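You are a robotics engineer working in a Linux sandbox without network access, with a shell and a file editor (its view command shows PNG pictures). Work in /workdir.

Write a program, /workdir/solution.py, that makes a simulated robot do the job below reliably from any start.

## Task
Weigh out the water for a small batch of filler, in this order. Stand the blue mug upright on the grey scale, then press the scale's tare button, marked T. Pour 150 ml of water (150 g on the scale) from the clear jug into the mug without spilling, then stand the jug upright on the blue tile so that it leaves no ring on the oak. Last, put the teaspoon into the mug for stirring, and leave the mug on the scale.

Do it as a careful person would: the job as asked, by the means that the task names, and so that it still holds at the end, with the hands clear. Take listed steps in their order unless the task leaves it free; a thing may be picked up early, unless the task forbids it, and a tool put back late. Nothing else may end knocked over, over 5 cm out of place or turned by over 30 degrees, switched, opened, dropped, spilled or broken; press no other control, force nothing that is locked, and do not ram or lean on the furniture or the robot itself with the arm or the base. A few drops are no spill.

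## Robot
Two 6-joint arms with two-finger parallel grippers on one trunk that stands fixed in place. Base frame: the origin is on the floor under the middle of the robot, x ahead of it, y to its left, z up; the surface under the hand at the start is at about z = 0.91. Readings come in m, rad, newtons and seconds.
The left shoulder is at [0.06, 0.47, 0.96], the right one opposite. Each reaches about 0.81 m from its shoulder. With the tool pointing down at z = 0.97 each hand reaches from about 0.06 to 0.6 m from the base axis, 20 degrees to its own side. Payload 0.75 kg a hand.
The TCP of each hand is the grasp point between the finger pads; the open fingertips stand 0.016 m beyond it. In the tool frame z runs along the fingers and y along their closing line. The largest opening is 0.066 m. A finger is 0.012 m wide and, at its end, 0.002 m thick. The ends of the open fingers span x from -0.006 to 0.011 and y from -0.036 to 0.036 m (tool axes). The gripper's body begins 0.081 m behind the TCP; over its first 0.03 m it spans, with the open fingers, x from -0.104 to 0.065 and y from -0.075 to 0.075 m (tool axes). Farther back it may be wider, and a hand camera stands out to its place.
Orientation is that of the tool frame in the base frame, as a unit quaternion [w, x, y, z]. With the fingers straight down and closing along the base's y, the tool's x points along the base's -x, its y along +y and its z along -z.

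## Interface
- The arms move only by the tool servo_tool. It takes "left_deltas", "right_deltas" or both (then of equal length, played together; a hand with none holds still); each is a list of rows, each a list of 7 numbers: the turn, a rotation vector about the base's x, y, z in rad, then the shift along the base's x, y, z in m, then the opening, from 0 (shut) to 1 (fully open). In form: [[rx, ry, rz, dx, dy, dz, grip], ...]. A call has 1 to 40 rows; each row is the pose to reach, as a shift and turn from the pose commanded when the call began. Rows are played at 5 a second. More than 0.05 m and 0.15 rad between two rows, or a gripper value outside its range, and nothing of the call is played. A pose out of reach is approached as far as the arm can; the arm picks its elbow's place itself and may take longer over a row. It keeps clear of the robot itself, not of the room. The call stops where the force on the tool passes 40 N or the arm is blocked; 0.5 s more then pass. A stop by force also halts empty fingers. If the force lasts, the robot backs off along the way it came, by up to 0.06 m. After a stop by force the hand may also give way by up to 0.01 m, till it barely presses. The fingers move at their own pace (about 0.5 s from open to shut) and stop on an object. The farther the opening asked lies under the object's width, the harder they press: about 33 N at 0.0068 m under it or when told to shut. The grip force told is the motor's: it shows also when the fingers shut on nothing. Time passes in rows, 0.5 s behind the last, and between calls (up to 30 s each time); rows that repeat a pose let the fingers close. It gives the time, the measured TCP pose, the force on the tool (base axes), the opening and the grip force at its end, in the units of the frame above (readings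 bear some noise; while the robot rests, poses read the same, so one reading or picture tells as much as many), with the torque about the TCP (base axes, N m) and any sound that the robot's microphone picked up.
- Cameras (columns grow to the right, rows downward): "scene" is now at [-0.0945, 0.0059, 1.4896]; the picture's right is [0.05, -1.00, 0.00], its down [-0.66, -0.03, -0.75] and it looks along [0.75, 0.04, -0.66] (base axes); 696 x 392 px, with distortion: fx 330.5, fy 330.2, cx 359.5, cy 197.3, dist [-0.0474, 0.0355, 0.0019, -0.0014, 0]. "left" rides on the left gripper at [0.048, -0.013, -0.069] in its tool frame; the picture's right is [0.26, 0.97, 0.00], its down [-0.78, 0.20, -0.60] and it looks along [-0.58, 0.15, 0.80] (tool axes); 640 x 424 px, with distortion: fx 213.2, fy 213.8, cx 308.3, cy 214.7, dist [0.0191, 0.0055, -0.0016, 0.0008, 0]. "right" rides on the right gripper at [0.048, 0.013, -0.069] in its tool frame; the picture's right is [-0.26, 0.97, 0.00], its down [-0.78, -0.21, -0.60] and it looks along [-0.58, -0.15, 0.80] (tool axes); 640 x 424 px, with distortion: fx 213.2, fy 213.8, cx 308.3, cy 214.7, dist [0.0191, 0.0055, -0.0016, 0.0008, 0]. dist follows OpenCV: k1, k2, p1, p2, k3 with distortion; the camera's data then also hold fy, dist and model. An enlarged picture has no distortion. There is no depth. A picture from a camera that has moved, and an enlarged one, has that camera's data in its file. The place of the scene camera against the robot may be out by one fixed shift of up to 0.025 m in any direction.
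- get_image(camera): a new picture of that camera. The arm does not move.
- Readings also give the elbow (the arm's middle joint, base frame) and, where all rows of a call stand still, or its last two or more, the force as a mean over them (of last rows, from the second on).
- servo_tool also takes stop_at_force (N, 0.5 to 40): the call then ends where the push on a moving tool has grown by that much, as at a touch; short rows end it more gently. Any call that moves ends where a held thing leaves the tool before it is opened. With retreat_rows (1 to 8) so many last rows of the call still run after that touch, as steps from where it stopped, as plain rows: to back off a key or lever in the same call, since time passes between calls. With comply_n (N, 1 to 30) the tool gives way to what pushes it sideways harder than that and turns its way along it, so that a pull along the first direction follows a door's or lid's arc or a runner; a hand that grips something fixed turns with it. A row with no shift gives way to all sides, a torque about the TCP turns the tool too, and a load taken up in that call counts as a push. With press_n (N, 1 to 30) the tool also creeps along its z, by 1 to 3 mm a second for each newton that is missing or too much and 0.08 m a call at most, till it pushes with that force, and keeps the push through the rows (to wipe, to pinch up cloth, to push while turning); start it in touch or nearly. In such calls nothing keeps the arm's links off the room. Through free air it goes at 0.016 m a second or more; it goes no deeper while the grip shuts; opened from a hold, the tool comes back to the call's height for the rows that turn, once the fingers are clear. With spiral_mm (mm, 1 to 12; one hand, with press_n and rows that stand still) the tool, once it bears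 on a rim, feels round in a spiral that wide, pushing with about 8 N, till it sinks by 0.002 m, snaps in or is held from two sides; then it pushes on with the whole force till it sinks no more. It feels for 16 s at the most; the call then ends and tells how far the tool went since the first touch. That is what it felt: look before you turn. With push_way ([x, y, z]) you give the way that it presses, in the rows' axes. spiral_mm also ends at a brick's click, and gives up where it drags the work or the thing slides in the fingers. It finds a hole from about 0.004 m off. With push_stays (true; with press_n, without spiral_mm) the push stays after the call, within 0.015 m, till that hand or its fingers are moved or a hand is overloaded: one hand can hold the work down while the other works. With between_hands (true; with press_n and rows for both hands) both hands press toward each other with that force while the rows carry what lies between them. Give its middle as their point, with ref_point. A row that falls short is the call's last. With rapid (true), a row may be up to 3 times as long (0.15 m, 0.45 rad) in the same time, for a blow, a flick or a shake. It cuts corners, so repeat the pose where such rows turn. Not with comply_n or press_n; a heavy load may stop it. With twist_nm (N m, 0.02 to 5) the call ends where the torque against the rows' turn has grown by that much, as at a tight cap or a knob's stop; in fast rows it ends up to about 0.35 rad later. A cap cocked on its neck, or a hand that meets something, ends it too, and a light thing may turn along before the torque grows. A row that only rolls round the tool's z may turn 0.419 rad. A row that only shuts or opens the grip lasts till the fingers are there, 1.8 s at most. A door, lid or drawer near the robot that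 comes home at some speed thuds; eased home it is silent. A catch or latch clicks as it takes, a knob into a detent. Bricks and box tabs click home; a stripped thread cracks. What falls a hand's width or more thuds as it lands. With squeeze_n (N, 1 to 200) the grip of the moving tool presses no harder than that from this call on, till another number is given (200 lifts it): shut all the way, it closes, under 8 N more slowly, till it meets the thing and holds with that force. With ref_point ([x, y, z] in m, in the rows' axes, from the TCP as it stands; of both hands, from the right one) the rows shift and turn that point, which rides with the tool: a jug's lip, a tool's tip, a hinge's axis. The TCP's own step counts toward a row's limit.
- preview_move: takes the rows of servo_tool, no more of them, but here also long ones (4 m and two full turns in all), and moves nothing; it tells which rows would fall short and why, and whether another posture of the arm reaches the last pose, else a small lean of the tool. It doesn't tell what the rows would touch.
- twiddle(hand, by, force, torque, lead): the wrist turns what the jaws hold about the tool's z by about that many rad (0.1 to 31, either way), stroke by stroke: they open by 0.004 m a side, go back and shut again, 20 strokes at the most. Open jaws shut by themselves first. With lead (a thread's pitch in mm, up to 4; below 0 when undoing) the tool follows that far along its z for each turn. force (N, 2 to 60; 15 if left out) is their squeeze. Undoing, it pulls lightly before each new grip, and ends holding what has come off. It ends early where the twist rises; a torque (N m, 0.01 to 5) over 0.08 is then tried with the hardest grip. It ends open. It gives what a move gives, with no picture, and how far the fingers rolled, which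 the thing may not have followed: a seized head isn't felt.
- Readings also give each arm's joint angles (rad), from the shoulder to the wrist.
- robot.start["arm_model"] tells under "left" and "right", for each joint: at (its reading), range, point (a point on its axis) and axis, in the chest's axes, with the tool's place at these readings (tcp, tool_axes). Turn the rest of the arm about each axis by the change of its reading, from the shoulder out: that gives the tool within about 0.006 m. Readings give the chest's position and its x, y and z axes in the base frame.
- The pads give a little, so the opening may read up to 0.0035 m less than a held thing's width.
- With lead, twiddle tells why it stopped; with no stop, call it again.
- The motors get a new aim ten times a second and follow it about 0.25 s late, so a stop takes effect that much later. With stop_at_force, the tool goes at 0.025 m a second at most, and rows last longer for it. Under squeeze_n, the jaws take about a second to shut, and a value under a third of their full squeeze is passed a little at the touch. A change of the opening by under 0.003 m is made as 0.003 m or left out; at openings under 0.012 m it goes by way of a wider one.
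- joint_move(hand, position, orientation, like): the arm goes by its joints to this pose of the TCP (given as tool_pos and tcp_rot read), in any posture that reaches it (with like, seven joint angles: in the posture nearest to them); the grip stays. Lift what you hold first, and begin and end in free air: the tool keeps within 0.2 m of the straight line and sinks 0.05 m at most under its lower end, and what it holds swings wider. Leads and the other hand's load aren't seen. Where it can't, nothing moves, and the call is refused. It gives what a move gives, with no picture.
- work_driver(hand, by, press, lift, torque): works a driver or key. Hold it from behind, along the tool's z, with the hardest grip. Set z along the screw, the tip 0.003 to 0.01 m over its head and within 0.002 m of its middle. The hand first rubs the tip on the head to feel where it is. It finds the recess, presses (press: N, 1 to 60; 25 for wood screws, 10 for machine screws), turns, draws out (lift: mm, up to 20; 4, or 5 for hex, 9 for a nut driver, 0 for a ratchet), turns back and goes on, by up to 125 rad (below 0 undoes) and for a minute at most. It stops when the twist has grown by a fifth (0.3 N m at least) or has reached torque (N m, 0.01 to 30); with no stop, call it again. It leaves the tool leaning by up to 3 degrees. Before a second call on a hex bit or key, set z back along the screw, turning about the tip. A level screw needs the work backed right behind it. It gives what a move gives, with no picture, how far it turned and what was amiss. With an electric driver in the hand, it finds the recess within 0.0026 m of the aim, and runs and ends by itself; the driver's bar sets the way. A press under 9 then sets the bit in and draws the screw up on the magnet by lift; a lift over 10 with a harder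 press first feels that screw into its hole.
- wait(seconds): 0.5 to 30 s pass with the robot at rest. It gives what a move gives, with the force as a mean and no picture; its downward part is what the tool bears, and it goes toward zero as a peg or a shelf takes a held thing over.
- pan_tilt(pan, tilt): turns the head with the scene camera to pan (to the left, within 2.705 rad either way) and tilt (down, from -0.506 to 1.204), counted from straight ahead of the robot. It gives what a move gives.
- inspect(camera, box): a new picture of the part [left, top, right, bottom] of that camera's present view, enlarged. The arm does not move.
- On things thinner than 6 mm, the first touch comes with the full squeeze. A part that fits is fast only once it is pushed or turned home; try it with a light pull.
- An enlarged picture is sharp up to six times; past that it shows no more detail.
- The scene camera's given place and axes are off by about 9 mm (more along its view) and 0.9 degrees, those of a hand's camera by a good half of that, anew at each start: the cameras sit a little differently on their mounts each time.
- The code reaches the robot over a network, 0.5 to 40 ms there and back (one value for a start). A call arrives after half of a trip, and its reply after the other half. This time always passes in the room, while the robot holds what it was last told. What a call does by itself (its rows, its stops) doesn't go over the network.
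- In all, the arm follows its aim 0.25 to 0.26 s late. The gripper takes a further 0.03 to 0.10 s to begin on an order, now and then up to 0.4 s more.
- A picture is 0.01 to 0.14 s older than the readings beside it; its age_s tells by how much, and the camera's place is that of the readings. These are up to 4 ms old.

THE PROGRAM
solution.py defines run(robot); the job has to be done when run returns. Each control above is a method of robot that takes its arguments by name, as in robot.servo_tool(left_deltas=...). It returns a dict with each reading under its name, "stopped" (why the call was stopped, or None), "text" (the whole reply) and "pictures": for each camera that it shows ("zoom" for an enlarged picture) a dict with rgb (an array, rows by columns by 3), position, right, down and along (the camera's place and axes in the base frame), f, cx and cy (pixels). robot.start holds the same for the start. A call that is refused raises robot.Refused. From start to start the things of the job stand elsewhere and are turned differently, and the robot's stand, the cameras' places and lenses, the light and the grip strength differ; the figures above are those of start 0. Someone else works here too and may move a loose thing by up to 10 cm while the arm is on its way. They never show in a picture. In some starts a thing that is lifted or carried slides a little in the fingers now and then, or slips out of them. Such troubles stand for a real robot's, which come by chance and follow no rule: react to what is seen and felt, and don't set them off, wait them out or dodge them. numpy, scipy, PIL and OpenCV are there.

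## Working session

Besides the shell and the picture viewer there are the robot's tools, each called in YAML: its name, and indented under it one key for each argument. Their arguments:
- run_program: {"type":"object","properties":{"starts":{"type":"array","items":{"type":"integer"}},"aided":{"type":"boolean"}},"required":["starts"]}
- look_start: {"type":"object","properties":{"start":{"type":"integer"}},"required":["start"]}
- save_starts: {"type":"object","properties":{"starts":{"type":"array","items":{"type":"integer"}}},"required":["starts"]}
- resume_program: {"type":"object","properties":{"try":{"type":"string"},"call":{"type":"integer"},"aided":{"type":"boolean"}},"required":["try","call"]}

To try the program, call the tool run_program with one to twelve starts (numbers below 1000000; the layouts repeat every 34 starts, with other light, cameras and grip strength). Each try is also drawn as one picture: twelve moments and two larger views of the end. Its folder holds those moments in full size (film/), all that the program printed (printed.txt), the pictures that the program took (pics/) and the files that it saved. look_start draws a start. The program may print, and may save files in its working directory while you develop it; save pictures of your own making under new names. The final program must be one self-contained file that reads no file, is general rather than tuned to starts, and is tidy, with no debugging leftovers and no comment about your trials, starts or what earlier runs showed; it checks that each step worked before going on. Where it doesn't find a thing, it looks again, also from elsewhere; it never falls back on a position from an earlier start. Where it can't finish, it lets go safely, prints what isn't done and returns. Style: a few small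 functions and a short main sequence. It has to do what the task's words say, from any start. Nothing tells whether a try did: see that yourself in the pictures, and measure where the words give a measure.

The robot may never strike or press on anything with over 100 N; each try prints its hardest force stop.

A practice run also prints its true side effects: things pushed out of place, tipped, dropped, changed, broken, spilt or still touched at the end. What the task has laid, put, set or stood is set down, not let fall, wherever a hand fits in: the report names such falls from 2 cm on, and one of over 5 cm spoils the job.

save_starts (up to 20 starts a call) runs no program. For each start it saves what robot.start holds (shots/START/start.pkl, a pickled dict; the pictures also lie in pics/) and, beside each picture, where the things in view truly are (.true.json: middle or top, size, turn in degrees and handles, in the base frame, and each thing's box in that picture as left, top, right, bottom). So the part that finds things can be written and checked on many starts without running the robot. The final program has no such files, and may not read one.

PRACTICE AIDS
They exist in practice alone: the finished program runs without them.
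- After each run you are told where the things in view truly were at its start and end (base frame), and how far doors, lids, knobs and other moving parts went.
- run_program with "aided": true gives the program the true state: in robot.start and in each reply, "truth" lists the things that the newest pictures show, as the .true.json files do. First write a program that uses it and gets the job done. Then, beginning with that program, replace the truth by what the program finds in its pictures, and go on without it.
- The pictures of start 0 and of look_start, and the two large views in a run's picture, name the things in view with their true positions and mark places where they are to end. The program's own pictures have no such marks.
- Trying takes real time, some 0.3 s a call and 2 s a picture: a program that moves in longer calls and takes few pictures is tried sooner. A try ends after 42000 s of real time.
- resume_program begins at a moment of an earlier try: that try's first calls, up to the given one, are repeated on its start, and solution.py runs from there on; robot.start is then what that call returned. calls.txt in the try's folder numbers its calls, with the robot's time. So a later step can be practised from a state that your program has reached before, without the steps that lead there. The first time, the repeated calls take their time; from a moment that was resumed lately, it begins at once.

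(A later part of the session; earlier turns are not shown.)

```bash
cd /workdir; for f in runs/03[0-9]_*/log.txt runs/047*/log.txt; do awk -v f=$f '/>> stream/{s=1;n=0;first=0} s&&/read_display/{ if($NF>1&&!first)first=n } s&&/servo_tool/{n++} s&&/ wait /{printf "%s:%d/%d ", substr(f,6,12),first,n; s=0}' $f; done; echo; grep -o "t[0-9]* f[0-9]*" runs/047_start1[04]/log.txt | sed 's/ f.*//' | awk -F: '{t=substr($2,2)+0; if(t<75&&t>m[$1])m[$1]=t} END{for(k in m)print k,m[k]}'; awk '/>> stream/{s=1} s' runs/047_start14/log.txt | grep "servo_tool\|read_disp\|wait" | sed -n '20,75p' | cut -c1-110 | awk '/servo/{printf "%s %s %s %s %s | ", $1,$(NF-1),$NF,"","";next} {print $NF}' | tail -24
```

```text
036_start38/:19/30 036_start41/:17/30 036_start45/:19/30 036_start46/:16/27 036_start47/:19/30 036_start51/:20/31 036_start52/:19/31 036_start53/:17/28 036_start68/:19/30 036_start72/:17/28 047_start10/:63/76 047_start14/:16/28 
runs/047_start10/log.txt 74
runs/047_start14/log.txt 73
0
218 t51 f989   | 0
220 t53 f989   | 0
222 t54 f991   | 0
224 t56 f990   | 0
226 t57 f993   | 0
228 t58 f992   | 7
230 t60 f994   | 16
232 t61 f996   | 28
234 t63 f997   | 43
236 t65 f998   | 56
238 t66 f1000   | 69
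240 t67 f1002   | 81
242 t69 f1004   | 92
244 t70 f1004   | 105
246 t72 f1006   | 120
248 t73 f1008   | 132
250 t75 f1010   | 145
252 t65 f988   | t231.2
152
255 t56 f982   | 256 t46 f975   | 257 t37 f970   | 258 t27 f963   | 259 t18 f958   | 260 t8 f956   | 261 t2 f956   | 263 t2 f947   | 264 t1 f949   | 265 t1 f936   | 266 t1 f931   | 267 t1 f944   | 268 t1 f946   | 269 t1 f947   | 270 t1 f945   | 271 t1 f936   | 277 t1 f926   | 278 t1 f931   | 
```

```bash
cd /workdir; ls; ls parts dev | head -150; wc -l parts/*.py; ls runs | tail -20
```

```text
dev
parts
pics
runs
shots
solution.py
start0
dev:
Z3.pkl
__pycache__
build.sh
corr.pkl
dbg.py
displays.pkl
ed.py
exp_pour.py
fake.py
hand.py
kin.py
lay.py
lint.py
lock
looks.pkl
m1.png
m2.png
maps.pkl
models.py
montage.py
o_086_zoom.png
o_107_zoom.png
o_112_right.png
o_120_right.png
parts_ctx8
parts_loop1
parts_low
plot.py
sol.py
sol_v037.py
spoons.pkl
t1.py
t10.py
t11.py
t12.py
t13.py
t14.py
t15.py
t16.py
t17.py
t18.py
t19.py
t2.py
t20.py
t21.py
t22.py
t23.py
t24.py
t25.py
t26.py
t27.py
t28.py
t29.py
t3.py
t30.py
t31.py
t32.py
t33.py
t34.py
t35.py
t36.py
t37.py
t38.py
t4.py
t40.py
t41.py
t42.py
t43.py
t44.py
t45.py
t46.py
t47.py
t48.py
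t49.py
t5.py
t50.py
t51.py
t52.py
t53.py
t54.py
t55.py
t56.py
t57.py
t58.py
t59.py
t6.py
t60.py
t61.py
t62.py
t63.py
t64.py
t65.py
t66.py
t67.py
t68.py
t69.py
t7.py
t70.py
t71.py
t72.py
t8.py
t9.py
test_dry.py
test_fric.py
test_full.py
test_mug.py
test_pour.py
test_stair.py
test_track.py
vis.py
which

parts:
p1.py
p2.py
p3.py
p4.py
p5.py
p6.py
p7.py
  117 parts/p1.py
  218 parts/p2.py
  244 parts/p3.py
  184 parts/p4.py
  299 parts/p5.py
  229 parts/p6.py
  401 parts/p7.py
 1692 total
047_start10
047_start14
048_start10
048_start46
048_start87
049_start0
049_start1
049_start10
049_start11
049_start2
049_start3
049_start4
049_start5
049_start6
049_start7
049_start8
049_start9
050_start10
051_start10
052_start10
```

```bash
cd /workdir; cat parts/p1.py; cat parts/p4.py
```

```text
"""Weigh out the water for a batch of filler.

The head camera maps the table, each hand's camera tells where that hand truly is in the map, and
every move is planned against the map. The pour is steered by reading the scale's display.
Poses are 4x4 matrices; a thing's frame stands at its foot, with x along its handle or length.
"""
import time
from collections import namedtuple
from contextlib import suppress
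from itertools import islice, product

import cv2
import numpy as np
from scipy.linalg import block_diag
from scipy.spatial.transform import Rotation

TARGET = 150  # grams of water
TILT_STEP = 0.026  # rad by which the jug is tilted between two readings
EBB = 11  # grams a second that go on flowing while the jug is held still
AFTERFLOW = 6.5  # grams that arrive while it is tipped back
TABLE = 0.91
TURN = 2 * np.pi
RADIUS = dict(mug=0.039, jug=0.0425, cup=0.0435)
HEIGHT = dict(mug=0.095, jug=0.12, cup=0.113, scale=0.018, tile=0.008, spoon=0.014)
HALF = dict(scale=(0.085, 0.11), tile=(0.075, 0.0375), spoon=(0.07, 0.015))
BASE = dict(mug='scale', jug='tile', spoon='scale')
BUTTON = np.array([0.055, -0.086, 0.021])
DISPLAY = np.array([0.0, -0.085, 0.018])


class Trouble(Exception):
    """A step can't be finished."""


class Stopped(Trouble):
    """The robot has cut a move short."""


class Slid(Trouble):
    """The load has moved in the fingers."""


# ------------------------------------------------------------------------------------- geometry

def rot(axis, angle):
    """The pose turned about x, y or z."""
    i, j = dict(x=(1, 2), y=(2, 0), z=(0, 1))[axis]
    pose = np.eye(4)
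    pose[i, i] = pose[j, j] = np.cos(angle)
    pose[j, i], pose[i, j] = np.sin(angle), -np.sin(angle)
    return pose


def shift(x=0.0, y=0.0, z=0.0):
    pose = np.eye(4)
    pose[:3, 3] = x, y, z
    return pose


def inv(pose):
    return np.linalg.inv(pose)


def flat(x, y, yaw, z=TABLE):
    return shift(x, y, z) @ rot('z', yaw)


def heading(vector):
    return np.arctan2(vector[1], vector[0])


def put(pose, points):
    return np.asarray(points) @ pose[:3, :3].T + pose[:3, 3]


def nudge(pose, step):
    """The pose shifted by step[:3] and turned about its own origin by step[3:], in base axes."""
    moved = shift(*(pose[:3, 3] + step[:3]))
    moved[:3, :3] = cv2.Rodrigues(np.array(step[3:6], float))[0] @ pose[:3, :3]
    return moved


def gap(start, end):
    """The step that nudges start into end."""
    turn = Rotation.from_matrix(end[:3, :3] @ start[:3, :3].T)
    return np.r_[end[:3, 3] - start[:3, 3], turn.as_rotvec()]


def size(vector):
    return np.linalg.norm(vector, axis=-1)


def arc(radius, z, count, first=0.0, last=TURN):
    angles = np.linspace(first, last, count)
    return np.c_[radius * np.cos(angles), radius * np.sin(angles), np.full(count, z)]


def grid(*axes):
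    return np.array(list(product(*axes)), float)


def through(corners, step):
    """Evenly spaced points on the polyline through the corners."""
    corners = np.asarray(corners, float)
    run = np.r_[0, np.cumsum(size(np.diff(corners, axis=0)))]
    marks = np.linspace(0, run[-1], max(2, round(run[-1] / step) + 1))
    return np.stack([np.interp(marks, run, column) for column in corners.T], 1)


def outline(length, width, corner, z, step):
    """A rectangle with rounded corners, counter-clockwise."""
    bends = [arc(corner, z, 5, k * TURN / 4, (k + 1) * TURN / 4)
             + [sx * (length / 2 - corner), sy * (width / 2 - corner), 0]
             for k, (sx, sy) in enumerate([(1, 1), (-1, 1), (-1, -1), (1, -1)])]
    return through(np.vstack(bends + [bends[0][:1]]), step)




# ------------------------------------------------------------------------------------- the arms
# The joints are: turn and lean of the shoulder, bend of the elbow, and twist, bend and roll of the wrist.

SHOULDER = dict(left=np.array([0.06, 0.47, 0.96]), right=np.array([0.06, -0.47, 0.96]))
UPPER_ARM, FOREARM, HAND = 0.3058, 0.3, 0.1997
LOWEST, HIGHEST = np.array([[-1.9, -1.3, 0.0, -2.6, 0.15, -3.0], [1.9, 1.38, 2.6, 2.6, 2.17, 3.0]])
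REACH = 0.6
# By how much the joints stick and droop (rad): a fixed part, and a part for each metre that the tool is out.
FRICTION = np.array([[0.002, 0.004, 0.0095, 0.0045, 0.0045, 0.002], [0, 0.028, 0, 0, 0, 0]])
DROOP = np.array([[0, -0.011, -0.01, 0, 0, 0], [0, 0.044, 0.042, 0, 0, 0]])
STIFFNESS = np.array([80, 80, 80, 40, 40, 40])
WIDEST = 0.066
TIP = shift(0.0025, 0, 0.016)
GRIPPER = np.array([[0, y, -0.098, 0.024] for y in (-0.055, -0.02, 0.02, 0.055)]
                   + [[0.048, y, -0.075, 0.019] for y in (-0.013, 0.013)]
                   + [[-0.045, 0, -0.11, 0.03], [-0.08, 0, -0.112, 0.036], [0, 0, -0.14, 0.04], [0, 0, -0.2, 0.045]])
FINGER = np.array([[0.0025, 0.002, 0.011, 0.006], [0.0025, 0.005, -0.005, 0.01], [0.0025, 0.009, -0.028, 0.016],
                   [0.0025, 0.012, -0.058, 0.022]])
# Upright solids: middle along the thing's x, half length, half width, rounding, top.
SOLIDS = dict(mug=[(0, 0, 0, 0.039, 0.095), (0.055, 0.015, 0, 0.008, 0.085)],
              jug=[(0, 0, 0, 0.042, 0.12), (0.06, 0.018, 0, 0.007, 0.11)], cup=[(0, 0, 0, 0.046, 0.115)],
              scale=[(0, 0.065, 0.09, 0.02, 0.019)], tile=[(0, 0.075, 0.0375, 0, 0.008)],
              spoon=[(0, 0.06, 0, 0.013, 0.013)], trunk=[(0, 0, 0.05, 0.15, 0.8)])


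def links(side, joints):
    """The poses of elbow, wrist and tool."""
    turn, lean, bend, twist, tip, roll = joints
    elbow = shift(*SHOULDER[side]) @ rot('z', turn) @ rot('y', lean) @ shift(z=UPPER_ARM)
    wrist = elbow @ rot('y', bend) @ shift(z=FOREARM)
    return elbow, wrist, wrist @ rot('z', twist) @ rot('y', tip) @ rot('z', roll) @ shift(z=HAND)


def wrist_of(side, pose):
    return put(pose, [0, 0, -HAND]) - SHOULDER[side]


def solve(side, pose, reach=UPPER_ARM + FOREARM):
    """The joints for a pose of the tool, or for the nearest that keeps the wrist within reach."""
    wrist = wrist_of(side, pose)
    stretch = min(size(wrist), reach) ** 2 - UPPER_ARM ** 2 - FOREARM ** 2
    bend = np.arccos(np.clip(stretch / (2 * UPPER_ARM * FOREARM), -1, 1))
    lean = heading([wrist[2], size(wrist[:2])]) - heading([UPPER_ARM + FOREARM * np.cos(bend), FOREARM * np.sin(bend)])
    rest = (rot('z', heading(wrist)) @ rot('y', lean + bend)).T @ pose
    return np.array([heading(wrist), lean, bend, heading(rest[:, 2]), np.arccos(np.clip(rest[2, 2], -1, 1)),
                     heading([-rest[2, 0], rest[2, 1]])])


def levers(side, joints):
    """The Jacobian of the tool's pose."""
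    elbow, wrist, pose = links(side, joints)
    axes = np.array([[0, 0, 1], elbow[:3, 1], elbow[:3, 1], wrist[:3, 2], (wrist @ rot('z', joints[3]))[:3, 1], pose[:3, 2]])
    arms = pose[:3, 3] - np.array([SHOULDER[side]] * 2 + [elbow[:3, 3]] + [wrist[:3, 3]] * 3)
    return np.vstack([np.cross(axes, arms).T, axes.T])


def tool(point, azimuth, pitch, roll=0.0):
    """The tool with its fingertips at a point, pitched down; unrolled, its camera is underneath."""
    return shift(*point) @ rot('z', azimuth) @ rot('y', np.pi / 2 + pitch) @ rot('z', roll) @ inv(TIP)


def between(start, end, step=0.02, turn=0.08):
    """Poses on the straight way from start to end."""
    way = gap(start, end)
    count = int(max(size(way[:3]) / step, size(way[3:]) / turn)) + 1
    return [nudge(start, way * (k + 1) / count) for k in range(count)]


def finger_edges(opening):
    lines = []
    for side in (-1, 1):
        def spot(across, back, out=0.0):
            return [0.0025 + across, side * (opening / 2 + out + 0.041 * back), 0.016 - back]

        lines += [np.linspace(spot(-0.0057, 0.003), spot(-0.017, 0.05), 14), np.linspace(spot(-0.003, 0), spot(0.003, 0), 6),
                  np.linspace(spot(0.006, 0.004, 0.0022), spot(0.0146, 0.04, 0.0127), 12)]
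        lines += [np.linspace(spot(k * 0.001, 0.024), spot(k * 0.0072, 0.048), 7) for k in (-1, 1)]
    return curves(*lines)


def offsets(points, things):
    """For each solid of the things, how far the points lie beside it and how far above it."""
    for name, pose in things.items():
        x, y, z = np.moveaxis((points - pose[:3, 3]) @ pose[:3, :3], -1, 0)
        for middle, length, width, rounding, top in SOLIDS[name]:
            yield np.hypot(np.maximum(np.abs(x - middle) - length, 0), np.maximum(np.abs(y) - width, 0)) - rounding, z - top


def clearance(balls, things):
    """The least distance from balls (x, y, z, radius) to the things."""
    distances = [np.hypot(np.maximum(aside, 0), np.maximum(above, 0)) + np.minimum(np.maximum(aside, above), 0)
                 for aside, above in offsets(balls[:, :3], things)]
    return min(((distance - balls[:, 3]).min() for distance in distances), default=np.inf)


def hanging(points, things, margin=0.0):
    """How high the points hang over the table, or over a thing that lies under them or within the margin."""
    drops = [np.where(aside < margin, above, np.inf) for aside, above in offsets(points, things)]
    return np.min(drops + [points[..., 2] - TABLE], axis=0)


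class Drift:
    """How far a hand's true pose in the map lies from its reading: a Gaussian process over the joints."""
    SPREAD = np.r_[0.015, 0.025, 0.025, 0.035, 0.035, 0.045, 0.022, 0.016, 0.008, 0.002, 0.002, 0.002]

    def __init__(self, side):
        self.side, self.seen, self.weights, self.gram = side, [], None, None

    def causes(self, joints):
        """What joint offsets, a shift of the map and a shift of the tool would do to the pose."""
        shifts = np.vstack([np.c_[np.eye(3), links(self.side, joints)[2][:3, :3]], np.zeros((3, 6))])
        return np.c_[levers(self.side, joints), shifts] * self.SPREAD

    def kernel(self, joints, others):
        causes, local = self.causes(joints), np.diag([0.004] * 3 + [0.009] * 3) ** 2
        return np.hstack([causes @ theirs.T + local * np.exp(-size(joints - other) ** 2) for other, theirs, *_ in others])

    def add(self, joints, error, covariance):
        self.seen.append((joints, self.causes(joints), error, covariance))
        self.gram = np.vstack([self.kernel(entry[0], self.seen) for entry in self.seen])
        self.gram += block_diag(*[entry[3] for entry in self.seen])
        self.weights = np.linalg.solve(self.gram, np.concatenate([entry[2] for entry in self.seen]))

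    def mean(self, joints):
        return self.kernel(joints, self.seen) @ self.weights if self.seen else np.zeros(6)

    def covariance(self, joints):
        prior = self.kernel(joints, [(joints, self.causes(joints))]) + np.diag([0.0015] * 3 + [0.005] * 3) ** 2
        if not self.seen:
            return prior
        shared = self.kernel(joints, self.seen)
        return prior - shared @ np.linalg.solve(self.gram, shared.T)


def find_mount(view, opening):
    """Where a hand's camera truly sits on the tool, from the fingers in its picture."""
    edges, steps = finger_edges(opening), grid(*[np.arange(-9, 10) * 0.001] * 3, *[[0]] * 3)
    rough = steps[view.agreement(*view.trace(edges - steps[:, None])).argmax()]
    step, share, *_ = fit_edges([view], lambda x, _: (nudge(view.camera, x), edges), [0.004] * 3 + [0.002] * 3,
                                [5, 3, 2, 2], rough)
    return nudge(view.camera, step) if share > 0.5 else view.camera


def map_edges(things, camera):
    """The edges of the mapped things that a camera can see."""
    parts = []
    for name, pose in things.items():
        edges = edges_of(name, pose, camera)
        for other in RADIUS.keys() & things.keys() - {name}:
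            edges[hidden_by(other, things[other], edges[:, :3], camera[:3, 3], 0.003), 2] = 10
        parts.append(edges)
    return np.vstack(parts)


def register(views, things, pivot, covariance):
    """Move the things as one, turning about the pivot, until they match the pictures.

    Gives that motion, its covariance, and the number of edge points that match.
    """
    random, root, elite = np.random.default_rng(0), np.linalg.cholesky(covariance), np.zeros((1, 6))
    for count, width, blur in ((4000, 1.1, 4), (2000, 0.3, 3), (1500, 0.15, 2), (1000, 0.07, 1.2)):
        tries = np.vstack([elite, random.choice(elite, count) + width * random.normal(size=(count, 6))])
        steps, scores = tries @ root.T, -0.002 * size(tries) ** 2
        for view in views:
            edges = map_edges(things, view.camera)
            edges = edges[(edges[:, 2] < 5) & (put(inv(view.camera), edges[:, :3])[:, 2] > 0.03)][::2]
            if len(edges):
                local = np.c_[edges[:, :3] - pivot, edges[:, 3:]].reshape(-1, 3)
                edges = (local @ Rotation.from_rotvec(-steps[:, 3:]).as_matrix()).reshape(len(tries), -1, 6)
                edges[..., :3] += pivot + steps[:, None, :3]
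                scores += view.agreement(*view.trace(edges), blur)
        elite = tries[np.argsort(-scores)[:count // 100]]

    def motion(x):
        return nudge(shift(*pivot), root @ x) @ shift(*-pivot)

    def model(x, i):
        camera = inv(motion(x)) @ views[i].camera
        return camera, map_edges(things, camera)

    x, share, matches, left = fit_edges(views, model, [2.0] * 6, [4, 3, 3, 2, 2], elite[0])
    return motion(x), root @ left @ root.T, matches * (share > 0.3)
```

```bash
cd /workdir; cat parts/p5.py
```

```text
def skin(name):
    """Points all over a thing, in its own frame."""
    if name == 'spoon':
        return np.vstack([SPOON_BOWL[::3], SPOON_SIDE[::3] * [1, 0, 1]])
    foot, top = WALL[name]
    rings = [arc(foot + (top - foot) * k + 0.001, HEIGHT[name] * k, 17) for k in np.linspace(0, 1, 9)]
    return np.vstack(rings + [HANDLE[name][::2] * [1.07, 1, 1]])


SKIN = {name: skin(name) for name in ('mug', 'jug', 'spoon')}


class Arm:
    """One arm. Its poses are true poses in the map; it makes up for its own drift, sag and friction."""

    def __init__(self, robot, side, table):
        self.robot, self.side, self.table = robot, side, table
        self.sent = self.reading()
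        self.goal, self.friction = solve(side, self.sent), FRICTION[0]
        self.sag, self.slack = np.zeros(6), np.zeros(6)
        self.drift, self.offset = Drift(side), np.zeros(6)
        self.opening, self.climb, self.load, self.hold = self.width(), 1, None, np.eye(4)
        self.home, self.wide = None, View(robot.start['pictures'][side])
        self.wide.camera = inv(self.sent) @ self.wide.camera
        self.mount = find_mount(self.wide, self.opening)
        table.arms.append(self)

    def other(self):
        return next(arm for arm in self.table.arms if arm is not self)

    def read(self, name):
        return self.table.reply[f'{self.side}_{name}']

    def width(self):
        return self.read('grip_width')

    def reading(self):
        pose = shift(*self.read('tool_pos'))
        pose[:3, :3] = Rotation.from_quat(np.roll(self.read('tcp_rot'), -1)).as_matrix()
        return pose

    def pose(self, joints=None):
        joints = solve(self.side, self.reading()) if joints is None else joints
        return nudge(links(self.side, joints)[2], self.drift.mean(joints))

    def joints_for(self, pose):
        rough = solve(self.side, nudge(pose, -self.offset), REACH)
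        return solve(self.side, nudge(pose, -self.drift.mean(rough)), REACH)

    def balls(self, pose=None, opening=None):
        """Balls that enclose the fingers (the first eight), the hand and the forearm."""
        pose, opening = self.pose() if pose is None else pose, self.width() if opening is None else opening
        fingers = FINGER + [0, opening / 2, 0, 0]
        local = np.vstack([fingers, fingers * [1, -1, 1, 1], GRIPPER])
        elbow, wrist, _ = links(self.side, solve(self.side, pose))
        forearm = np.c_[np.linspace(wrist[:3, 3], elbow[:3, 3], 7)[1:], np.full(6, 0.04)]
        return np.vstack([np.c_[put(pose, local[:, :3]), local[:, 3]], forearm])

    def ease(self, poses):
        """How far these poses lie within the arm's reach and its joints' limits, a radian counting as 0.1 m."""
        poses = [nudge(pose, -self.offset) for pose in poses]
        joints = np.array([solve(self.side, pose, REACH) for pose in poses])
        spare = REACH - max(size(wrist_of(self.side, pose)) for pose in poses)
        limits = np.c_[np.delete((joints - LOWEST) * [1, 1, 1, 1, 2.5, 1], 2, 1), HIGHEST - joints]
        return min(max(spare - 0.01, min(spare, spare / 3)), 0.1 * limits.min())

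    def room(self, poses, things, opening, touched=(), load=None, hold=None):
        """The least margin over these poses, up to 0.035 m. Fingers and load may meet what is touched."""
        least = min(self.ease(poses), 0.035)
        if least < -0.01:
            return least
        balls = np.array([self.balls(pose, opening) for pose in poses])
        ends, rest = balls[:, :8].reshape(-1, 4), balls[:, 8:].reshape(-1, 4)
        if load:
            points = np.vstack([put(pose @ hold, SKIN[load]) for pose in poses])
            ends = np.vstack([ends, np.c_[points, np.zeros(len(points))]])
        low = rest if 'table' in touched else np.vstack([ends, rest])
        things = dict(without(things, load), trunk=flat(-0.05, 0, 0))
        return min(least, clearance(rest, things), clearance(ends, without(things, *touched)),
                   (low[:, 2] - low[:, 3]).min() - TABLE)

    def play(self, goals, push=0.0, stops=3):
        """Move through these joint positions, bearing down with push newtons.

        A vessel is carried in short stretches, since a change of the opening tells that it has slid.
        Near full stretch friction alone can trip the force limit; there the move goes on after so many stops.
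        """
        aims, (lift, stride) = [self.sent], (1.2, 3) if self.load in RADIUS else (0, 40)
        for goal in goals:
            upward = levers(self.side, goal)[2]
            self.friction, droop = [1, -upward[1]] @ FRICTION, [1, -upward[1]] @ DROOP
            self.slack, self.goal = np.clip(self.slack + 7 * (goal - self.goal), -self.friction, self.friction), goal
            lead = self.sag + self.slack - droop + (lift - push) * upward / STIFFNESS
            joints = np.clip(goal + lead, LOWEST - 0.03, HIGHEST + 0.02)
            aims += between(aims[-1], links(self.side, joints)[2], 0.045, 0.14)
        for first in range(1, len(aims), stride):
            part, width = aims[first:first + stride], self.width()
            rows = [np.r_[np.roll(gap(self.sent, aim), 3), min(1, self.opening / WIDEST)].tolist() for aim in part]
            reply = self.table.reply = self.robot.servo_tool(**{self.side + '_deltas': rows})
            self.sent, stopped = part[-1], reply['stopped'] or ('out of reach' if 'out of reach' in reply['text'] else '')
            if stopped:
                self.sent = self.reading()
                self.relax()
            if self.load and (self.width() < 0.001 or 'left the' in stopped):
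                name, self.load = self.load, None
                self.relax()
                raise Trouble(f'the {name} has slipped out of the {self.side} hand')
            if self.load and abs(self.width() - width) > 0.0012:
                self.relax()
                raise Slid(f'the {self.load} has slid in the {self.side} hand')
            if 'force' in stopped and stops and size(wrist_of(self.side, self.sent)) > REACH - 0.08:
                return self.play(goals[size(np.array(goals) - self.goal).argmin():], push, stops - 1)
            if stopped:
                raise Stopped(f'the {self.side} arm was {stopped}')

    def descend(self, pose, push=0.0):
        """Come down from just above a pose until the hand or its load bears; a halt higher up may be mere friction."""
        self.follow([shift(z=0.014) @ pose], 0.006)
        try:
            halts = 0
            for height in np.arange(0.006, -0.036, -0.004):
                before = self.reading()[2, 3]
                self.play([self.joints_for(shift(z=height) @ pose)], stops=int(height > 0))
                firm = self.read('force')[2] > 15
                halts = halts + 1 if before - self.reading()[2, 3] < (0.0028 if firm else 0.0012) else 0
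                if height < 0 and halts > max(self.pose()[2, 3] - pose[2, 3], 0) / 0.003:
                    break
            if push:
                self.play([self.goal], push, 0)
        except (Stopped, Slid):
            if self.pose()[2, 3] > pose[2, 3] + 0.01:
                raise

    def relax(self):
        """Take the place where the arm is as its goal."""
        self.goal, self.slack = solve(self.side, self.reading()), np.zeros(6)

    def settle(self, within=0.0015):
        """Work off what the soft joints still lack of their goal, unless something is in the way."""
        for _ in range(5):
            miss = gap(self.reading(), links(self.side, self.goal)[2])
            if size(miss[:3]) < within and size(miss[3:]) < 10 * within:
                return
            if self.read('force')[2] > 20:
                self.relax()
                raise Stopped(f'the {self.side} hand bears on something')
            lack = self.goal - solve(self.side, self.reading())
            onward = self.slack * np.sign(lack) > 0.8 * self.friction
            self.sag = np.clip(self.sag + 0.9 * lack * (onward | (np.abs(lack) > self.friction)), -0.06, 0.06)
            self.slack = np.where(np.abs(lack) > 0.002, np.sign(lack) * self.friction, self.slack)
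            self.play([self.goal])

    def follow(self, poses, step=0.015, within=0.0015):
        """Move on straight lines through these poses."""
        way = [self.pose(self.goal)]
        for pose in poses:
            way += between(way[-1], pose, step, 4 * step)
        self.play([self.joints_for(pose) for pose in way[1:]])
        self.settle(within)

    def free_ways(self, target):
        """Ways to a pose by the joints, lower ones first; the spoon rises away from the edge."""
        start = self.pose(self.goal)
        for slope, rise in product((0.8, 0) if self.load else [0], (0, 0.004, 0.025, 0.05, 0.08, 0.12, 0.16)):
            ends, top = [], max(start[2, 3], target[2, 3]) + rise
            for pose in (start, target):
                lift = min(top - pose[2, 3], 0.02 * (rise > 0) + 2 * rise)
                aside = target[:2, 3] - pose[:2, 3] if slope else SHOULDER[self.side][:2] - pose[:2, 3]
                ends.append(shift(*((slope or 0.35) * lift * aside / (size(aside) + 1e-9)), lift) @ pose)
            first, last = (np.clip(self.joints_for(pose), LOWEST + 0.1, HIGHEST - 0.1) for pose in ends)
            count = int(max(np.abs(last - first)[:3].sum() / 0.07, np.abs(last - first).max() / 0.12)) + 2
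            across = [self.pose(joints) for joints in np.linspace(first, last, count)]
            yield between(start, ends[0]) * (rise > 0) + across + between(ends[1], target)

    def low_ways(self, target):
        """Ways for a vessel, upright and just clear of what is below. Those come first on which it could fall least."""
        start, ways = self.pose(self.goal), []
        direct = gap(start, target)
        across = np.cross(direct[:3], [0, 0, 1]) / (size(direct[:2]) + 1e-9)
        for share, bow, twist in product((0.1, 0.5, 0.9), (0, -0.04, 0.04, -0.08, 0.08, -0.13, 0.13, -0.19, 0.19), (0, -0.35, 0.35)):
            via = nudge(nudge(start, share * direct), np.r_[bow * across, 0, 0, twist])
            if bow and (via @ self.hold)[0, 3] < WORKTOP[0][0] + 0.05:
                continue
            poses = np.array([start] + between(start, via, 0.015, 0.06) + between(via, target, 0.015, 0.06))
            points, index = np.array([put(pose @ self.hold, SKIN[self.load]) for pose in poses]), np.arange(len(poses))
            margin = np.minimum(0.004 + 0.007 * np.minimum(index, index[::-1]), 0.028)
            clear = poses[:, 2, 3] + 0.022 - hanging(points, self.table.things, margin[:, None]).min(1)
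            for rise in (0, 0.02, 0.05, 0.1):
                needs = np.r_[start[2, 3], clear[1:-1] + rise, target[2, 3]]
                heights = (needs - 0.015 * np.abs(index[:, None] - index)).max(1)
                lifts = np.min([heights, needs[0] + 0.025 * index, needs[-1] + 0.025 * index[::-1]], 0) - poses[:, 2, 3]
                falls = np.maximum(points[..., 2].min(1) + lifts - TABLE - 0.015, 0.007)
                ways.append((falls.sum() + 0.1 * abs(twist), [shift(z=lift) @ pose for lift, pose in zip(lifts, poses)]))
        return [way[1:] for _, way in sorted(ways, key=lambda entry: entry[0])]

    def travel(self, target, within=0.003):
        """Go to a pose by the lowest way that keeps clear of everything; a load needs less room below."""
        def room(poses):
            hold = self.hold @ shift(z=0.01)
            return self.room(poses, self.table.things, max(self.width(), self.opening), (), self.load, hold)

        enough = min(0.028, room([self.pose(self.goal)]), room([target])) - 0.004
        most, chosen = -1, None
        for way in self.low_ways(target) if self.load in RADIUS else self.free_ways(target):
            if room(way[::3]) > most and (margin := room(way)) > most:
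                goals = [self.joints_for(pose) for pose in way]
                if np.abs(np.diff([self.goal] + goals, axis=0)).max() < 0.5:
                    most, chosen = margin, goals
            if most > enough:
                break
        if most < min(enough, 0.004):
            raise Trouble(f'the {self.side} arm has no clear way')
        self.play(chosen)
        self.settle(within)

    def grip(self, opening):
        self.opening = opening
        self.play([self.goal])

    def park(self):
        side = np.sign(SHOULDER[self.side][1])
        self.travel(tool([0.3, 0.52 * side, 1.175], 0.15 * side, 1.25), 0.02)

    def view(self, box=None, finest=1e4):
        """A picture from the hand's camera, or an enlarged part of it, with the fingers and the other arm masked."""
        if box is None:
            view = View(self.robot.get_image(camera=self.side)['pictures'][self.side])
        else:
            view = View(self.robot.inspect(camera=self.side, box=box)['pictures']['zoom'], finest)
        view.camera = self.mount
        for side, stretch in product((-1, 1), (((0, 0.005), (0.03, 0.017)), ((0.03, 0.017), (0.05, 0.04), (0.075, 0.05)))):
            view.hide([[0.0025 + across * (0.007 + flare * back), side * (self.width() / 2 + out), 0.018 - back]
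                       for back, thick in stretch for out, flare in ((-0.002, 0.25), (thick, 0.05)) for across in (-1, 1)])
        view.camera = self.pose() @ self.mount
        view.hide_balls(self.other().balls())
        return view

    def zoom(self, points, name=None, finest=450):
        self.wide.camera = self.pose() @ self.mount
        view = self.view(self.wide.box_round(points), finest)
        view.oak = self.wide.oak
        return view

    def look(self):
        """Find the hand's true pose from what its camera sees of the map. Gives the picture."""
        view, joints = self.view(), solve(self.side, self.reading())
        bare = view.mask.copy()
        if self.load:
            view.hide(hull_of(self.load, self.pose() @ self.hold, 0.006))
        motion, spread, matches = register([view], self.table.things, self.pose()[:3, 3], self.drift.covariance(joints))
        if matches >= 50:
            error = gap(self.reading(), inv(motion) @ self.pose())
            self.drift.add(joints, error, 16 * spread + np.diag([0.0008] * 3 + [0.003] * 3) ** 2)
            self.offset = self.drift.mean(joints) * [1, 1, 1, 0, 0, 0]
        view.camera, view.mask, self.wide = self.pose() @ self.mount, bare, view
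        view.find_oak()
        return view

    def vessel_hold(self):
        """How the vessel sits in the hand, from its camera and the head's; it may have swung down."""
        own, hold, most = self.look(), self.hold, 22
        pose, guess = self.pose(), self.pose() @ self.hold
        head, pivot = self.table.zoom(hull_of(self.load, guess, 0.05)), put(pose, [0, 0, 0.005])
        ray, hinge = (pivot - head.camera[:3, 3]) / size(pivot - head.camera[:3, 3]), pose[:3, 1]
        spread = block_diag(0.004 ** 2 * (np.eye(3) - 0.7 * np.outer(ray, ray)),
                            0.045 ** 2 * (np.eye(3) + 4 * np.outer(hinge, hinge)))
        down = hinge * np.sign(np.cross(guess[:3, 3] - pivot, [0, 0, -1]) @ hinge)
        for swing in (0, 0.25, 0.5, 0.8):
            swung = nudge(shift(*pivot), np.r_[0, 0, 0, swing * down]) @ shift(*-pivot) @ guess
            motion, _, matches = register([head, own], {self.load: swung}, pivot, spread)
            if matches > most:
                most, hold = 1.15 * matches, inv(pose) @ motion @ swung
        return hold

    def track(self):
        """Bring a vessel's place in the hand up to date. Gives how far it has moved."""
        if self.load not in RADIUS:
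            return 0
        before, self.hold = self.hold, self.vessel_hold()
        return size(put(self.hold, SKIN[self.load]) - put(before, SKIN[self.load])).max()

    def check_hold(self):
        if self.track() > 0.028:
            raise Slid(f'the {self.load} has slid in the {self.side} hand')

    def headroom(self):
        """How far the load hangs over the table, the scale and the tile."""
        bases = {name: self.table.things[name] for name in BASE.values()}
        return hanging(put(self.pose() @ self.hold, SKIN[self.load]), bases).min()

    def hoist(self):
        """Lift the load clear of what is under it, also if it gives in the fingers meanwhile."""
        for _ in range(3):
            if self.headroom() < 0.01:
                with suppress(Slid):
                    self.follow([shift(z=0.022 - max(self.headroom(), 0)) @ self.pose(self.goal)], 0.008, 0.003)
                self.track()
```

```bash
cd /workdir; cat parts/p6.py
```

```text
# ------------------------------------------------------------------------------------- planning
# An option is a triple of margin (m of room and reach to spare), merit and plan.

def best(options, what):
    """The plan with the highest score among those that have a margin at all."""
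    margin, _, plan = top(options)
    if margin < 0:
        raise Trouble(f'there is no way to {what}')
    return plan


def top(options):
    """The option with the highest score. Beyond 0.018 m more margin counts less."""
    return max((option for option in options if option[0] > 0.002), default=(-1, 0, None),
               key=lambda option: option[0] + option[1] - 0.5 * max(option[0] - 0.018, 0))


# The tool's pose in the thing's frame, the opening to come with, and 1 to come in from above or 0 to come straight.
Grasp = namedtuple('Grasp', 'pose opening climb')


def grasps(name, kind):
    """Ways to hold a thing, with their merits."""
    if kind == 'loop':
        # With one finger through its handle, the full jug can't swing down.
        return [(Grasp(tool((0.0785, 0, 0.076), side * (np.pi / 2 + skew), pitch) @ shift(z=0.016), 0.034, 0),
                 -0.03 * (pitch - 0.5) ** 2 - 0.01 * abs(skew - 0.15))
                for side, skew, pitch in grid((-1, 1), (0.15, 0.35), (0.35, 0.2, 0.5, 0.7))]
    if kind == 'handle':
        # The fingers hold best where they cross the handle's upper corner.
        return [(Grasp(tool((0.044, 0, 0.072 - 0.023 * np.tan(pitch)), np.pi, pitch), 0.06, 1), -0.004 - 0.14 * (pitch - 0.75) ** 2)
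                for pitch in (0.6, 0.75, 0.9)]
    if kind == 'stem':
        return [(Grasp(tool((-0.03, 0, 0.001), turn, pitch), 0.03, 1), -0.02 * abs(pitch - 1.5))
                for turn, pitch in grid((0, np.pi), (1.0, 1.2, 1.4, 1.57, 1.75))]
    # Only a flat hand reaches a far rim, and it can't dip in as deep.
    pitches = (0.9, 1.05, 1.2, 1.45) if kind == 'rim' else (0.4, 0.52, 0.64, 0.75)
    depths = np.interp(pitches, [0.4, 0.75], [0.008, 0.022])
    return [(Grasp(rot('z', angle) @ tool((0.0365, way * depth / 2 / np.tan(pitch), HEIGHT[name] - depth), way * np.pi / 2, pitch),
                   0.03, 1), -0.2 * min(pitch - 1.25, 0) ** 2)
            for angle, way, (pitch, depth) in product(np.linspace(1.25, TURN - 1.25, 13), (-1, 1), zip(pitches, depths))]


def backed(pose, distance, climb=1):
    """The pose from which the tool comes in: back along its fingers and, with climb, as far up."""
    way = np.array([0, 0, climb]) - pose[:3, 2]
    return shift(*(distance * way / size(way))) @ pose


def hover(pose):
    """The pose from which the hand's camera has a good look at what the tool is to meet."""
    return shift(z=0.012) @ pose @ shift(z=-0.095)


def outward(arm, pose):
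    return heading(pose[:3, 3] - SHOULDER[arm.side])


def facing(arm, pose, hold):
    """The yaw of a thing at this pose with which the hand that holds it points straight out from its shoulder."""
    return outward(arm, pose) - heading(hold[2])


def pick_room(arm, name, place, grasp):
    pose, things = place @ grasp.pose, {**arm.table.things, name: place}
    touched = (name, 'table', 'scale') if place[2, 3] > TABLE + 0.012 else (name, 'table')
    poses = [pose, backed(pose, 0.035, grasp.climb), hover(pose), shift(z=0.028) @ pose]
    return arm.room(poses, things, grasp.opening, touched)


def grips(arms, name, kinds, uses):
    """Options to take a thing so that each use, which gives options for an arm and a hold, has room too."""
    for arm, kind in product(arms, kinds):
        for grasp, merit in grasps(name, kind):
            margin = pick_room(arm, name, arm.table.things[name], grasp)
            for use in uses if margin > 0.002 else ():
                later, worth, _ = top(use(arm, inv(grasp.pose)))
                margin, merit = min(margin, later), merit + worth
            yield margin, merit, (arm, grasp)


def placings(arm, name, hold, places, support):
    """Options to stand a vessel at one of these places, each a pair of pose and merit."""
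    things = arm.table.things
    start = arm.pose() if arm.load else things[name] @ inv(hold)
    for place, merit in places:
        pose = place @ inv(hold)
        sweep = abs(gap(start, pose)[5])
        if sweep < 2.6 and arm.ease([pose]) > 0.002:
            way = [start] + between(start, shift(z=0.03) @ pose, 0.2, 0.5)
            if np.abs(np.diff([solve(arm.side, pose) for pose in way], axis=0)).max() < 1.5:
                margin = arm.room([pose, shift(z=0.028) @ pose], things, 0.03, (support, 'table'), name, hold)
                yield min(margin, arm.ease(way[1:])), merit - 0.002 * sweep, place


def scale_places(arm, hold):
    """Options to stand the mug on the scale: near its middle, in reach of both arms, the handle off the controls."""
    scale = arm.table.things['scale']

    def cost(spot, weight=0):
        left, right = (size((put(scale, spot) - SHOULDER[side])[:2]) for side in ('left', 'right'))
        return size(spot[:2] - [0, 0.012]) + 4 * max(left - 0.73, 0) + weight * max(right - 0.63, 0)

    def merit(place):
        off_controls = size(put(place, [0.07, 0, 0]) - np.array([BUTTON, DISPLAY])).min()
        return 0.2 * min(off_controls - 0.1, 0) - 0.15 * cost(place[:3, 3])

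    spots = grid(np.arange(-6, 7) * 0.007, np.arange(-4, 8) * 0.007, [HEIGHT['scale']])
    spots = spots[size(spots - BUTTON) > 0.085]
    spots = {tuple(min(spots, key=lambda spot: cost(spot, weight))) for weight in (0, 3)}
    places = [shift(*spot) @ rot('z', yaw) for spot in spots for yaw in np.arange(0, TURN, TURN / 24)]
    return placings(arm, 'mug', hold, [(scale @ place, merit(place)) for place in places], 'scale')


def tile_places(arm, hold):
    """Options to stand the jug on the tile."""
    tile = arm.table.things['tile']
    places = [(flat(*put(tile, [along, 0, 0])[:2], facing(arm, tile, hold) + swing, TABLE + HEIGHT['tile']),
               -0.3 * abs(along) - 0.005 * abs(swing)) for along, swing in grid(np.arange(-2, 3) * 0.012, np.arange(-5, 6) * 0.2)]
    return placings(arm, 'jug', hold, places, 'tile')


def handy_places(arm, name, grasp):
    """Places near a vessel's own, with merits, the best first: where this grasp is easy, else nearer."""
    pose, places = arm.table.things[name], []
    for pull, aside, swing in grid((-0.025, 0, 0.03, 0.07, 0.12), (-0.03, 0, 0.03), np.arange(-12, 13) * 0.25):
        spot = put(flat(*pose[:2, 3], outward(arm, pose)), [-pull, aside, 0])[:2]
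        place = flat(*spot, facing(arm, pose, inv(grasp.pose)) + swing, pose[2, 3])
        room, far = pick_room(arm, name, place, grasp), max(size(spot - SHOULDER[arm.side][:2]) - 0.66, 0)
        if spot[0] > WORKTOP[0][0] + 0.07:
            places.append((place, max(room, -0.02) - 0.004 * abs(swing) - 0.1 * np.hypot(pull, aside) - 0.5 * far))
    return sorted(places, key=lambda entry: -entry[1])


def presses(arms, things):
    """Options to press the tare button with the lowest corner of the shut fingers."""
    button = things['scale'] @ shift(*BUTTON)
    for arm, swing, pitch, roll in product(arms, np.arange(-4, 5) * 0.3, np.arange(0.65, 1.6, 0.13), (0, -0.7, 0.7)):
        pose = tool(button[:3, 3], outward(arm, button) + swing, pitch, roll)
        pose = pose @ shift(*(np.tanh(4 * pose[2, :2]) * [0.004, 0.002]))
        margin = arm.room([pose, backed(pose, 0.05)], things, 0, ('scale', 'table'))
        yield margin, 0.012 * pitch - 0.003 * abs(roll), (arm, pose)


def pouring(arm, way, lip, tilt):
    """The jug's pose, tilted toward the heading way over the part of its rim at the angle lip from its handle."""
    mug = arm.table.things['mug']
    toward = SHOULDER[arm.side][:2] - mug[:2, 3]
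    aim = mug[:2, 3] + toward / size(toward) * np.clip(size(toward) - 0.78, 0, 0.007)
    back = np.interp(tilt, [0, 0.6, 0.85], [0.062, 0.017, 0.003])
    steep = max(tilt, 0.6)
    over = (0.016 + (RADIUS['mug'] - min(back, 0.017)) * np.cos(steep)) / np.sin(steep)
    return (flat(*aim, way, mug[2, 3] + HEIGHT['mug'] + over) @ shift(-back) @ rot('y', tilt)
            @ shift(-0.039, 0, -HEIGHT['jug']) @ rot('z', -lip))


def pour_poses(arm, way, lip, hold):
    return [pouring(arm, way, lip, tilt) @ inv(hold) for tilt in (0, 0.3, 0.6, 0.85, 1.1, 1.4)]


def apart(balls, others):
    return (size(balls[:, None, :3] - others[:, :3]) - balls[:, 3:] - others[:, 3]).min()


def swept(arm, hold, poses):
    """Balls round an arm and the jug in its hand, over these poses of the tool."""
    jug = [np.c_[put(pose @ hold, grid([0], [0], (0.02, 0.06, 0.1))), np.full(3, 0.047)] for pose in poses]
    return np.vstack(jug + [arm.balls(pose, 0.01) for pose in poses])


def sight(things, camera, balls):
    """By how much, up to 0.015 m, the lines from a camera to the display pass the things and these balls."""
    points = np.linspace(display_corners(things['scale']), camera[:3, 3], 50).reshape(-1, 3)
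    lines = np.c_[points, np.zeros(len(points))]
    return min(clearance(lines, without(things, 'scale', 'jug')), apart(lines, balls), 0.015)


def pours(arm, hold):
    """Options to pour from the jug: way, lip, and whether the head camera sees the display meanwhile."""
    things = arm.table.things
    for swing, lip in grid(np.arange(-6, 7) * 0.2, np.pi + np.arange(-2, 3) * 0.25):
        way = facing(arm, things['mug'], hold) + swing + lip
        poses = pour_poses(arm, way, lip, hold)
        if arm.ease(poses) > 0.002 and np.abs(np.diff([solve(arm.side, pose) for pose in poses], axis=0)).max() < 1.0:
            jug = np.vstack([put(pose @ hold, SKIN['jug']) for pose in poses])
            if clearance(np.c_[jug, np.zeros(len(jug))], dict(mug=things['mug'])) > 0.009:
                seen = max(sight(things, arm.table.wide.camera, swept(arm, hold, poses[2:])), 0)
                merit = 2 * seen - 0.02 * abs(lip - np.pi) - 0.003 * abs(swing)
                yield arm.room(poses, things, 0.01, ('mug',), 'jug', hold), merit, (way, lip, seen > 0.005)


def lookouts(arm, busy):
    """Options to watch the scale's display with a free hand, clear of the balls that the other one sweeps."""
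    things = arm.table.things
    display = things['scale'] @ shift(*DISPLAY)
    for swing, pitch, distance in grid(np.arange(-4, 5) * 0.3, (0.6, 0.8, 1.0, 1.2), (0.17, 0.22, 0.28)):
        pose = tool(display[:3, 3], outward(arm, display) + swing, pitch) @ shift(z=-distance)
        if arm.ease([pose]) > 0.002:
            margin = min(arm.room([pose], things, WIDEST), apart(arm.balls(pose, WIDEST), busy) - 0.02)
            merit = 3 * sight(things, pose @ arm.mount, busy) - 0.02 * arm.table.blind(pose @ arm.mount)
            yield margin, merit - 0.003 * abs(swing) - 0.01 * abs(pitch - 0.9), pose


def watched_pours(arm):
    """Options to pour from the jug as it is held: way, lip and, if the other hand must watch, what it has to avoid."""
    table = arm.table
    for margin, merit, (way, lip, seen) in pours(arm, arm.hold):
        if seen and not table.blind(table.wide.camera):
            yield margin, merit + 0.05, (way, lip, None)
        elif margin > 0.002:
            busy = swept(arm, arm.hold, pour_poses(arm, way, lip, arm.hold) + [arm.pose()])
            room, worth, _ = top(lookouts(arm.other(), busy))
            yield margin, merit + max(room + worth, 0) / 2, (way, lip, busy if room > 0 else None)


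def dips(arm, hold):
    """Options to hold the spoon upright in the mug, its bowl just over the bottom."""
    things = arm.table.things
    mug = things['mug']
    for swing, lean in grid(np.arange(-4, 5) * 0.25, (-0.24, -0.12, 0, 0.12, 0.24)):
        spoon = (flat(*mug[:2, 3], outward(arm, mug) + swing, mug[2, 3] + 0.055) @ rot('y', np.pi / 2 + lean)
                 @ rot('x', np.pi) @ shift(-0.03, 0, -0.008))
        pose = spoon @ inv(hold)
        poses = [pose, shift(z=0.05) @ pose, shift(z=0.11) @ pose, backed(pose, 0.05)]
        fingers = clearance(arm.balls(pose, 0.02)[:8], dict(mug=mug))
        margin = min(arm.room(poses, things, 0.02, ('mug', 'scale'), 'spoon', hold), fingers + 0.01)
        yield margin, -0.003 * abs(swing) - 0.01 * abs(lean), pose
```

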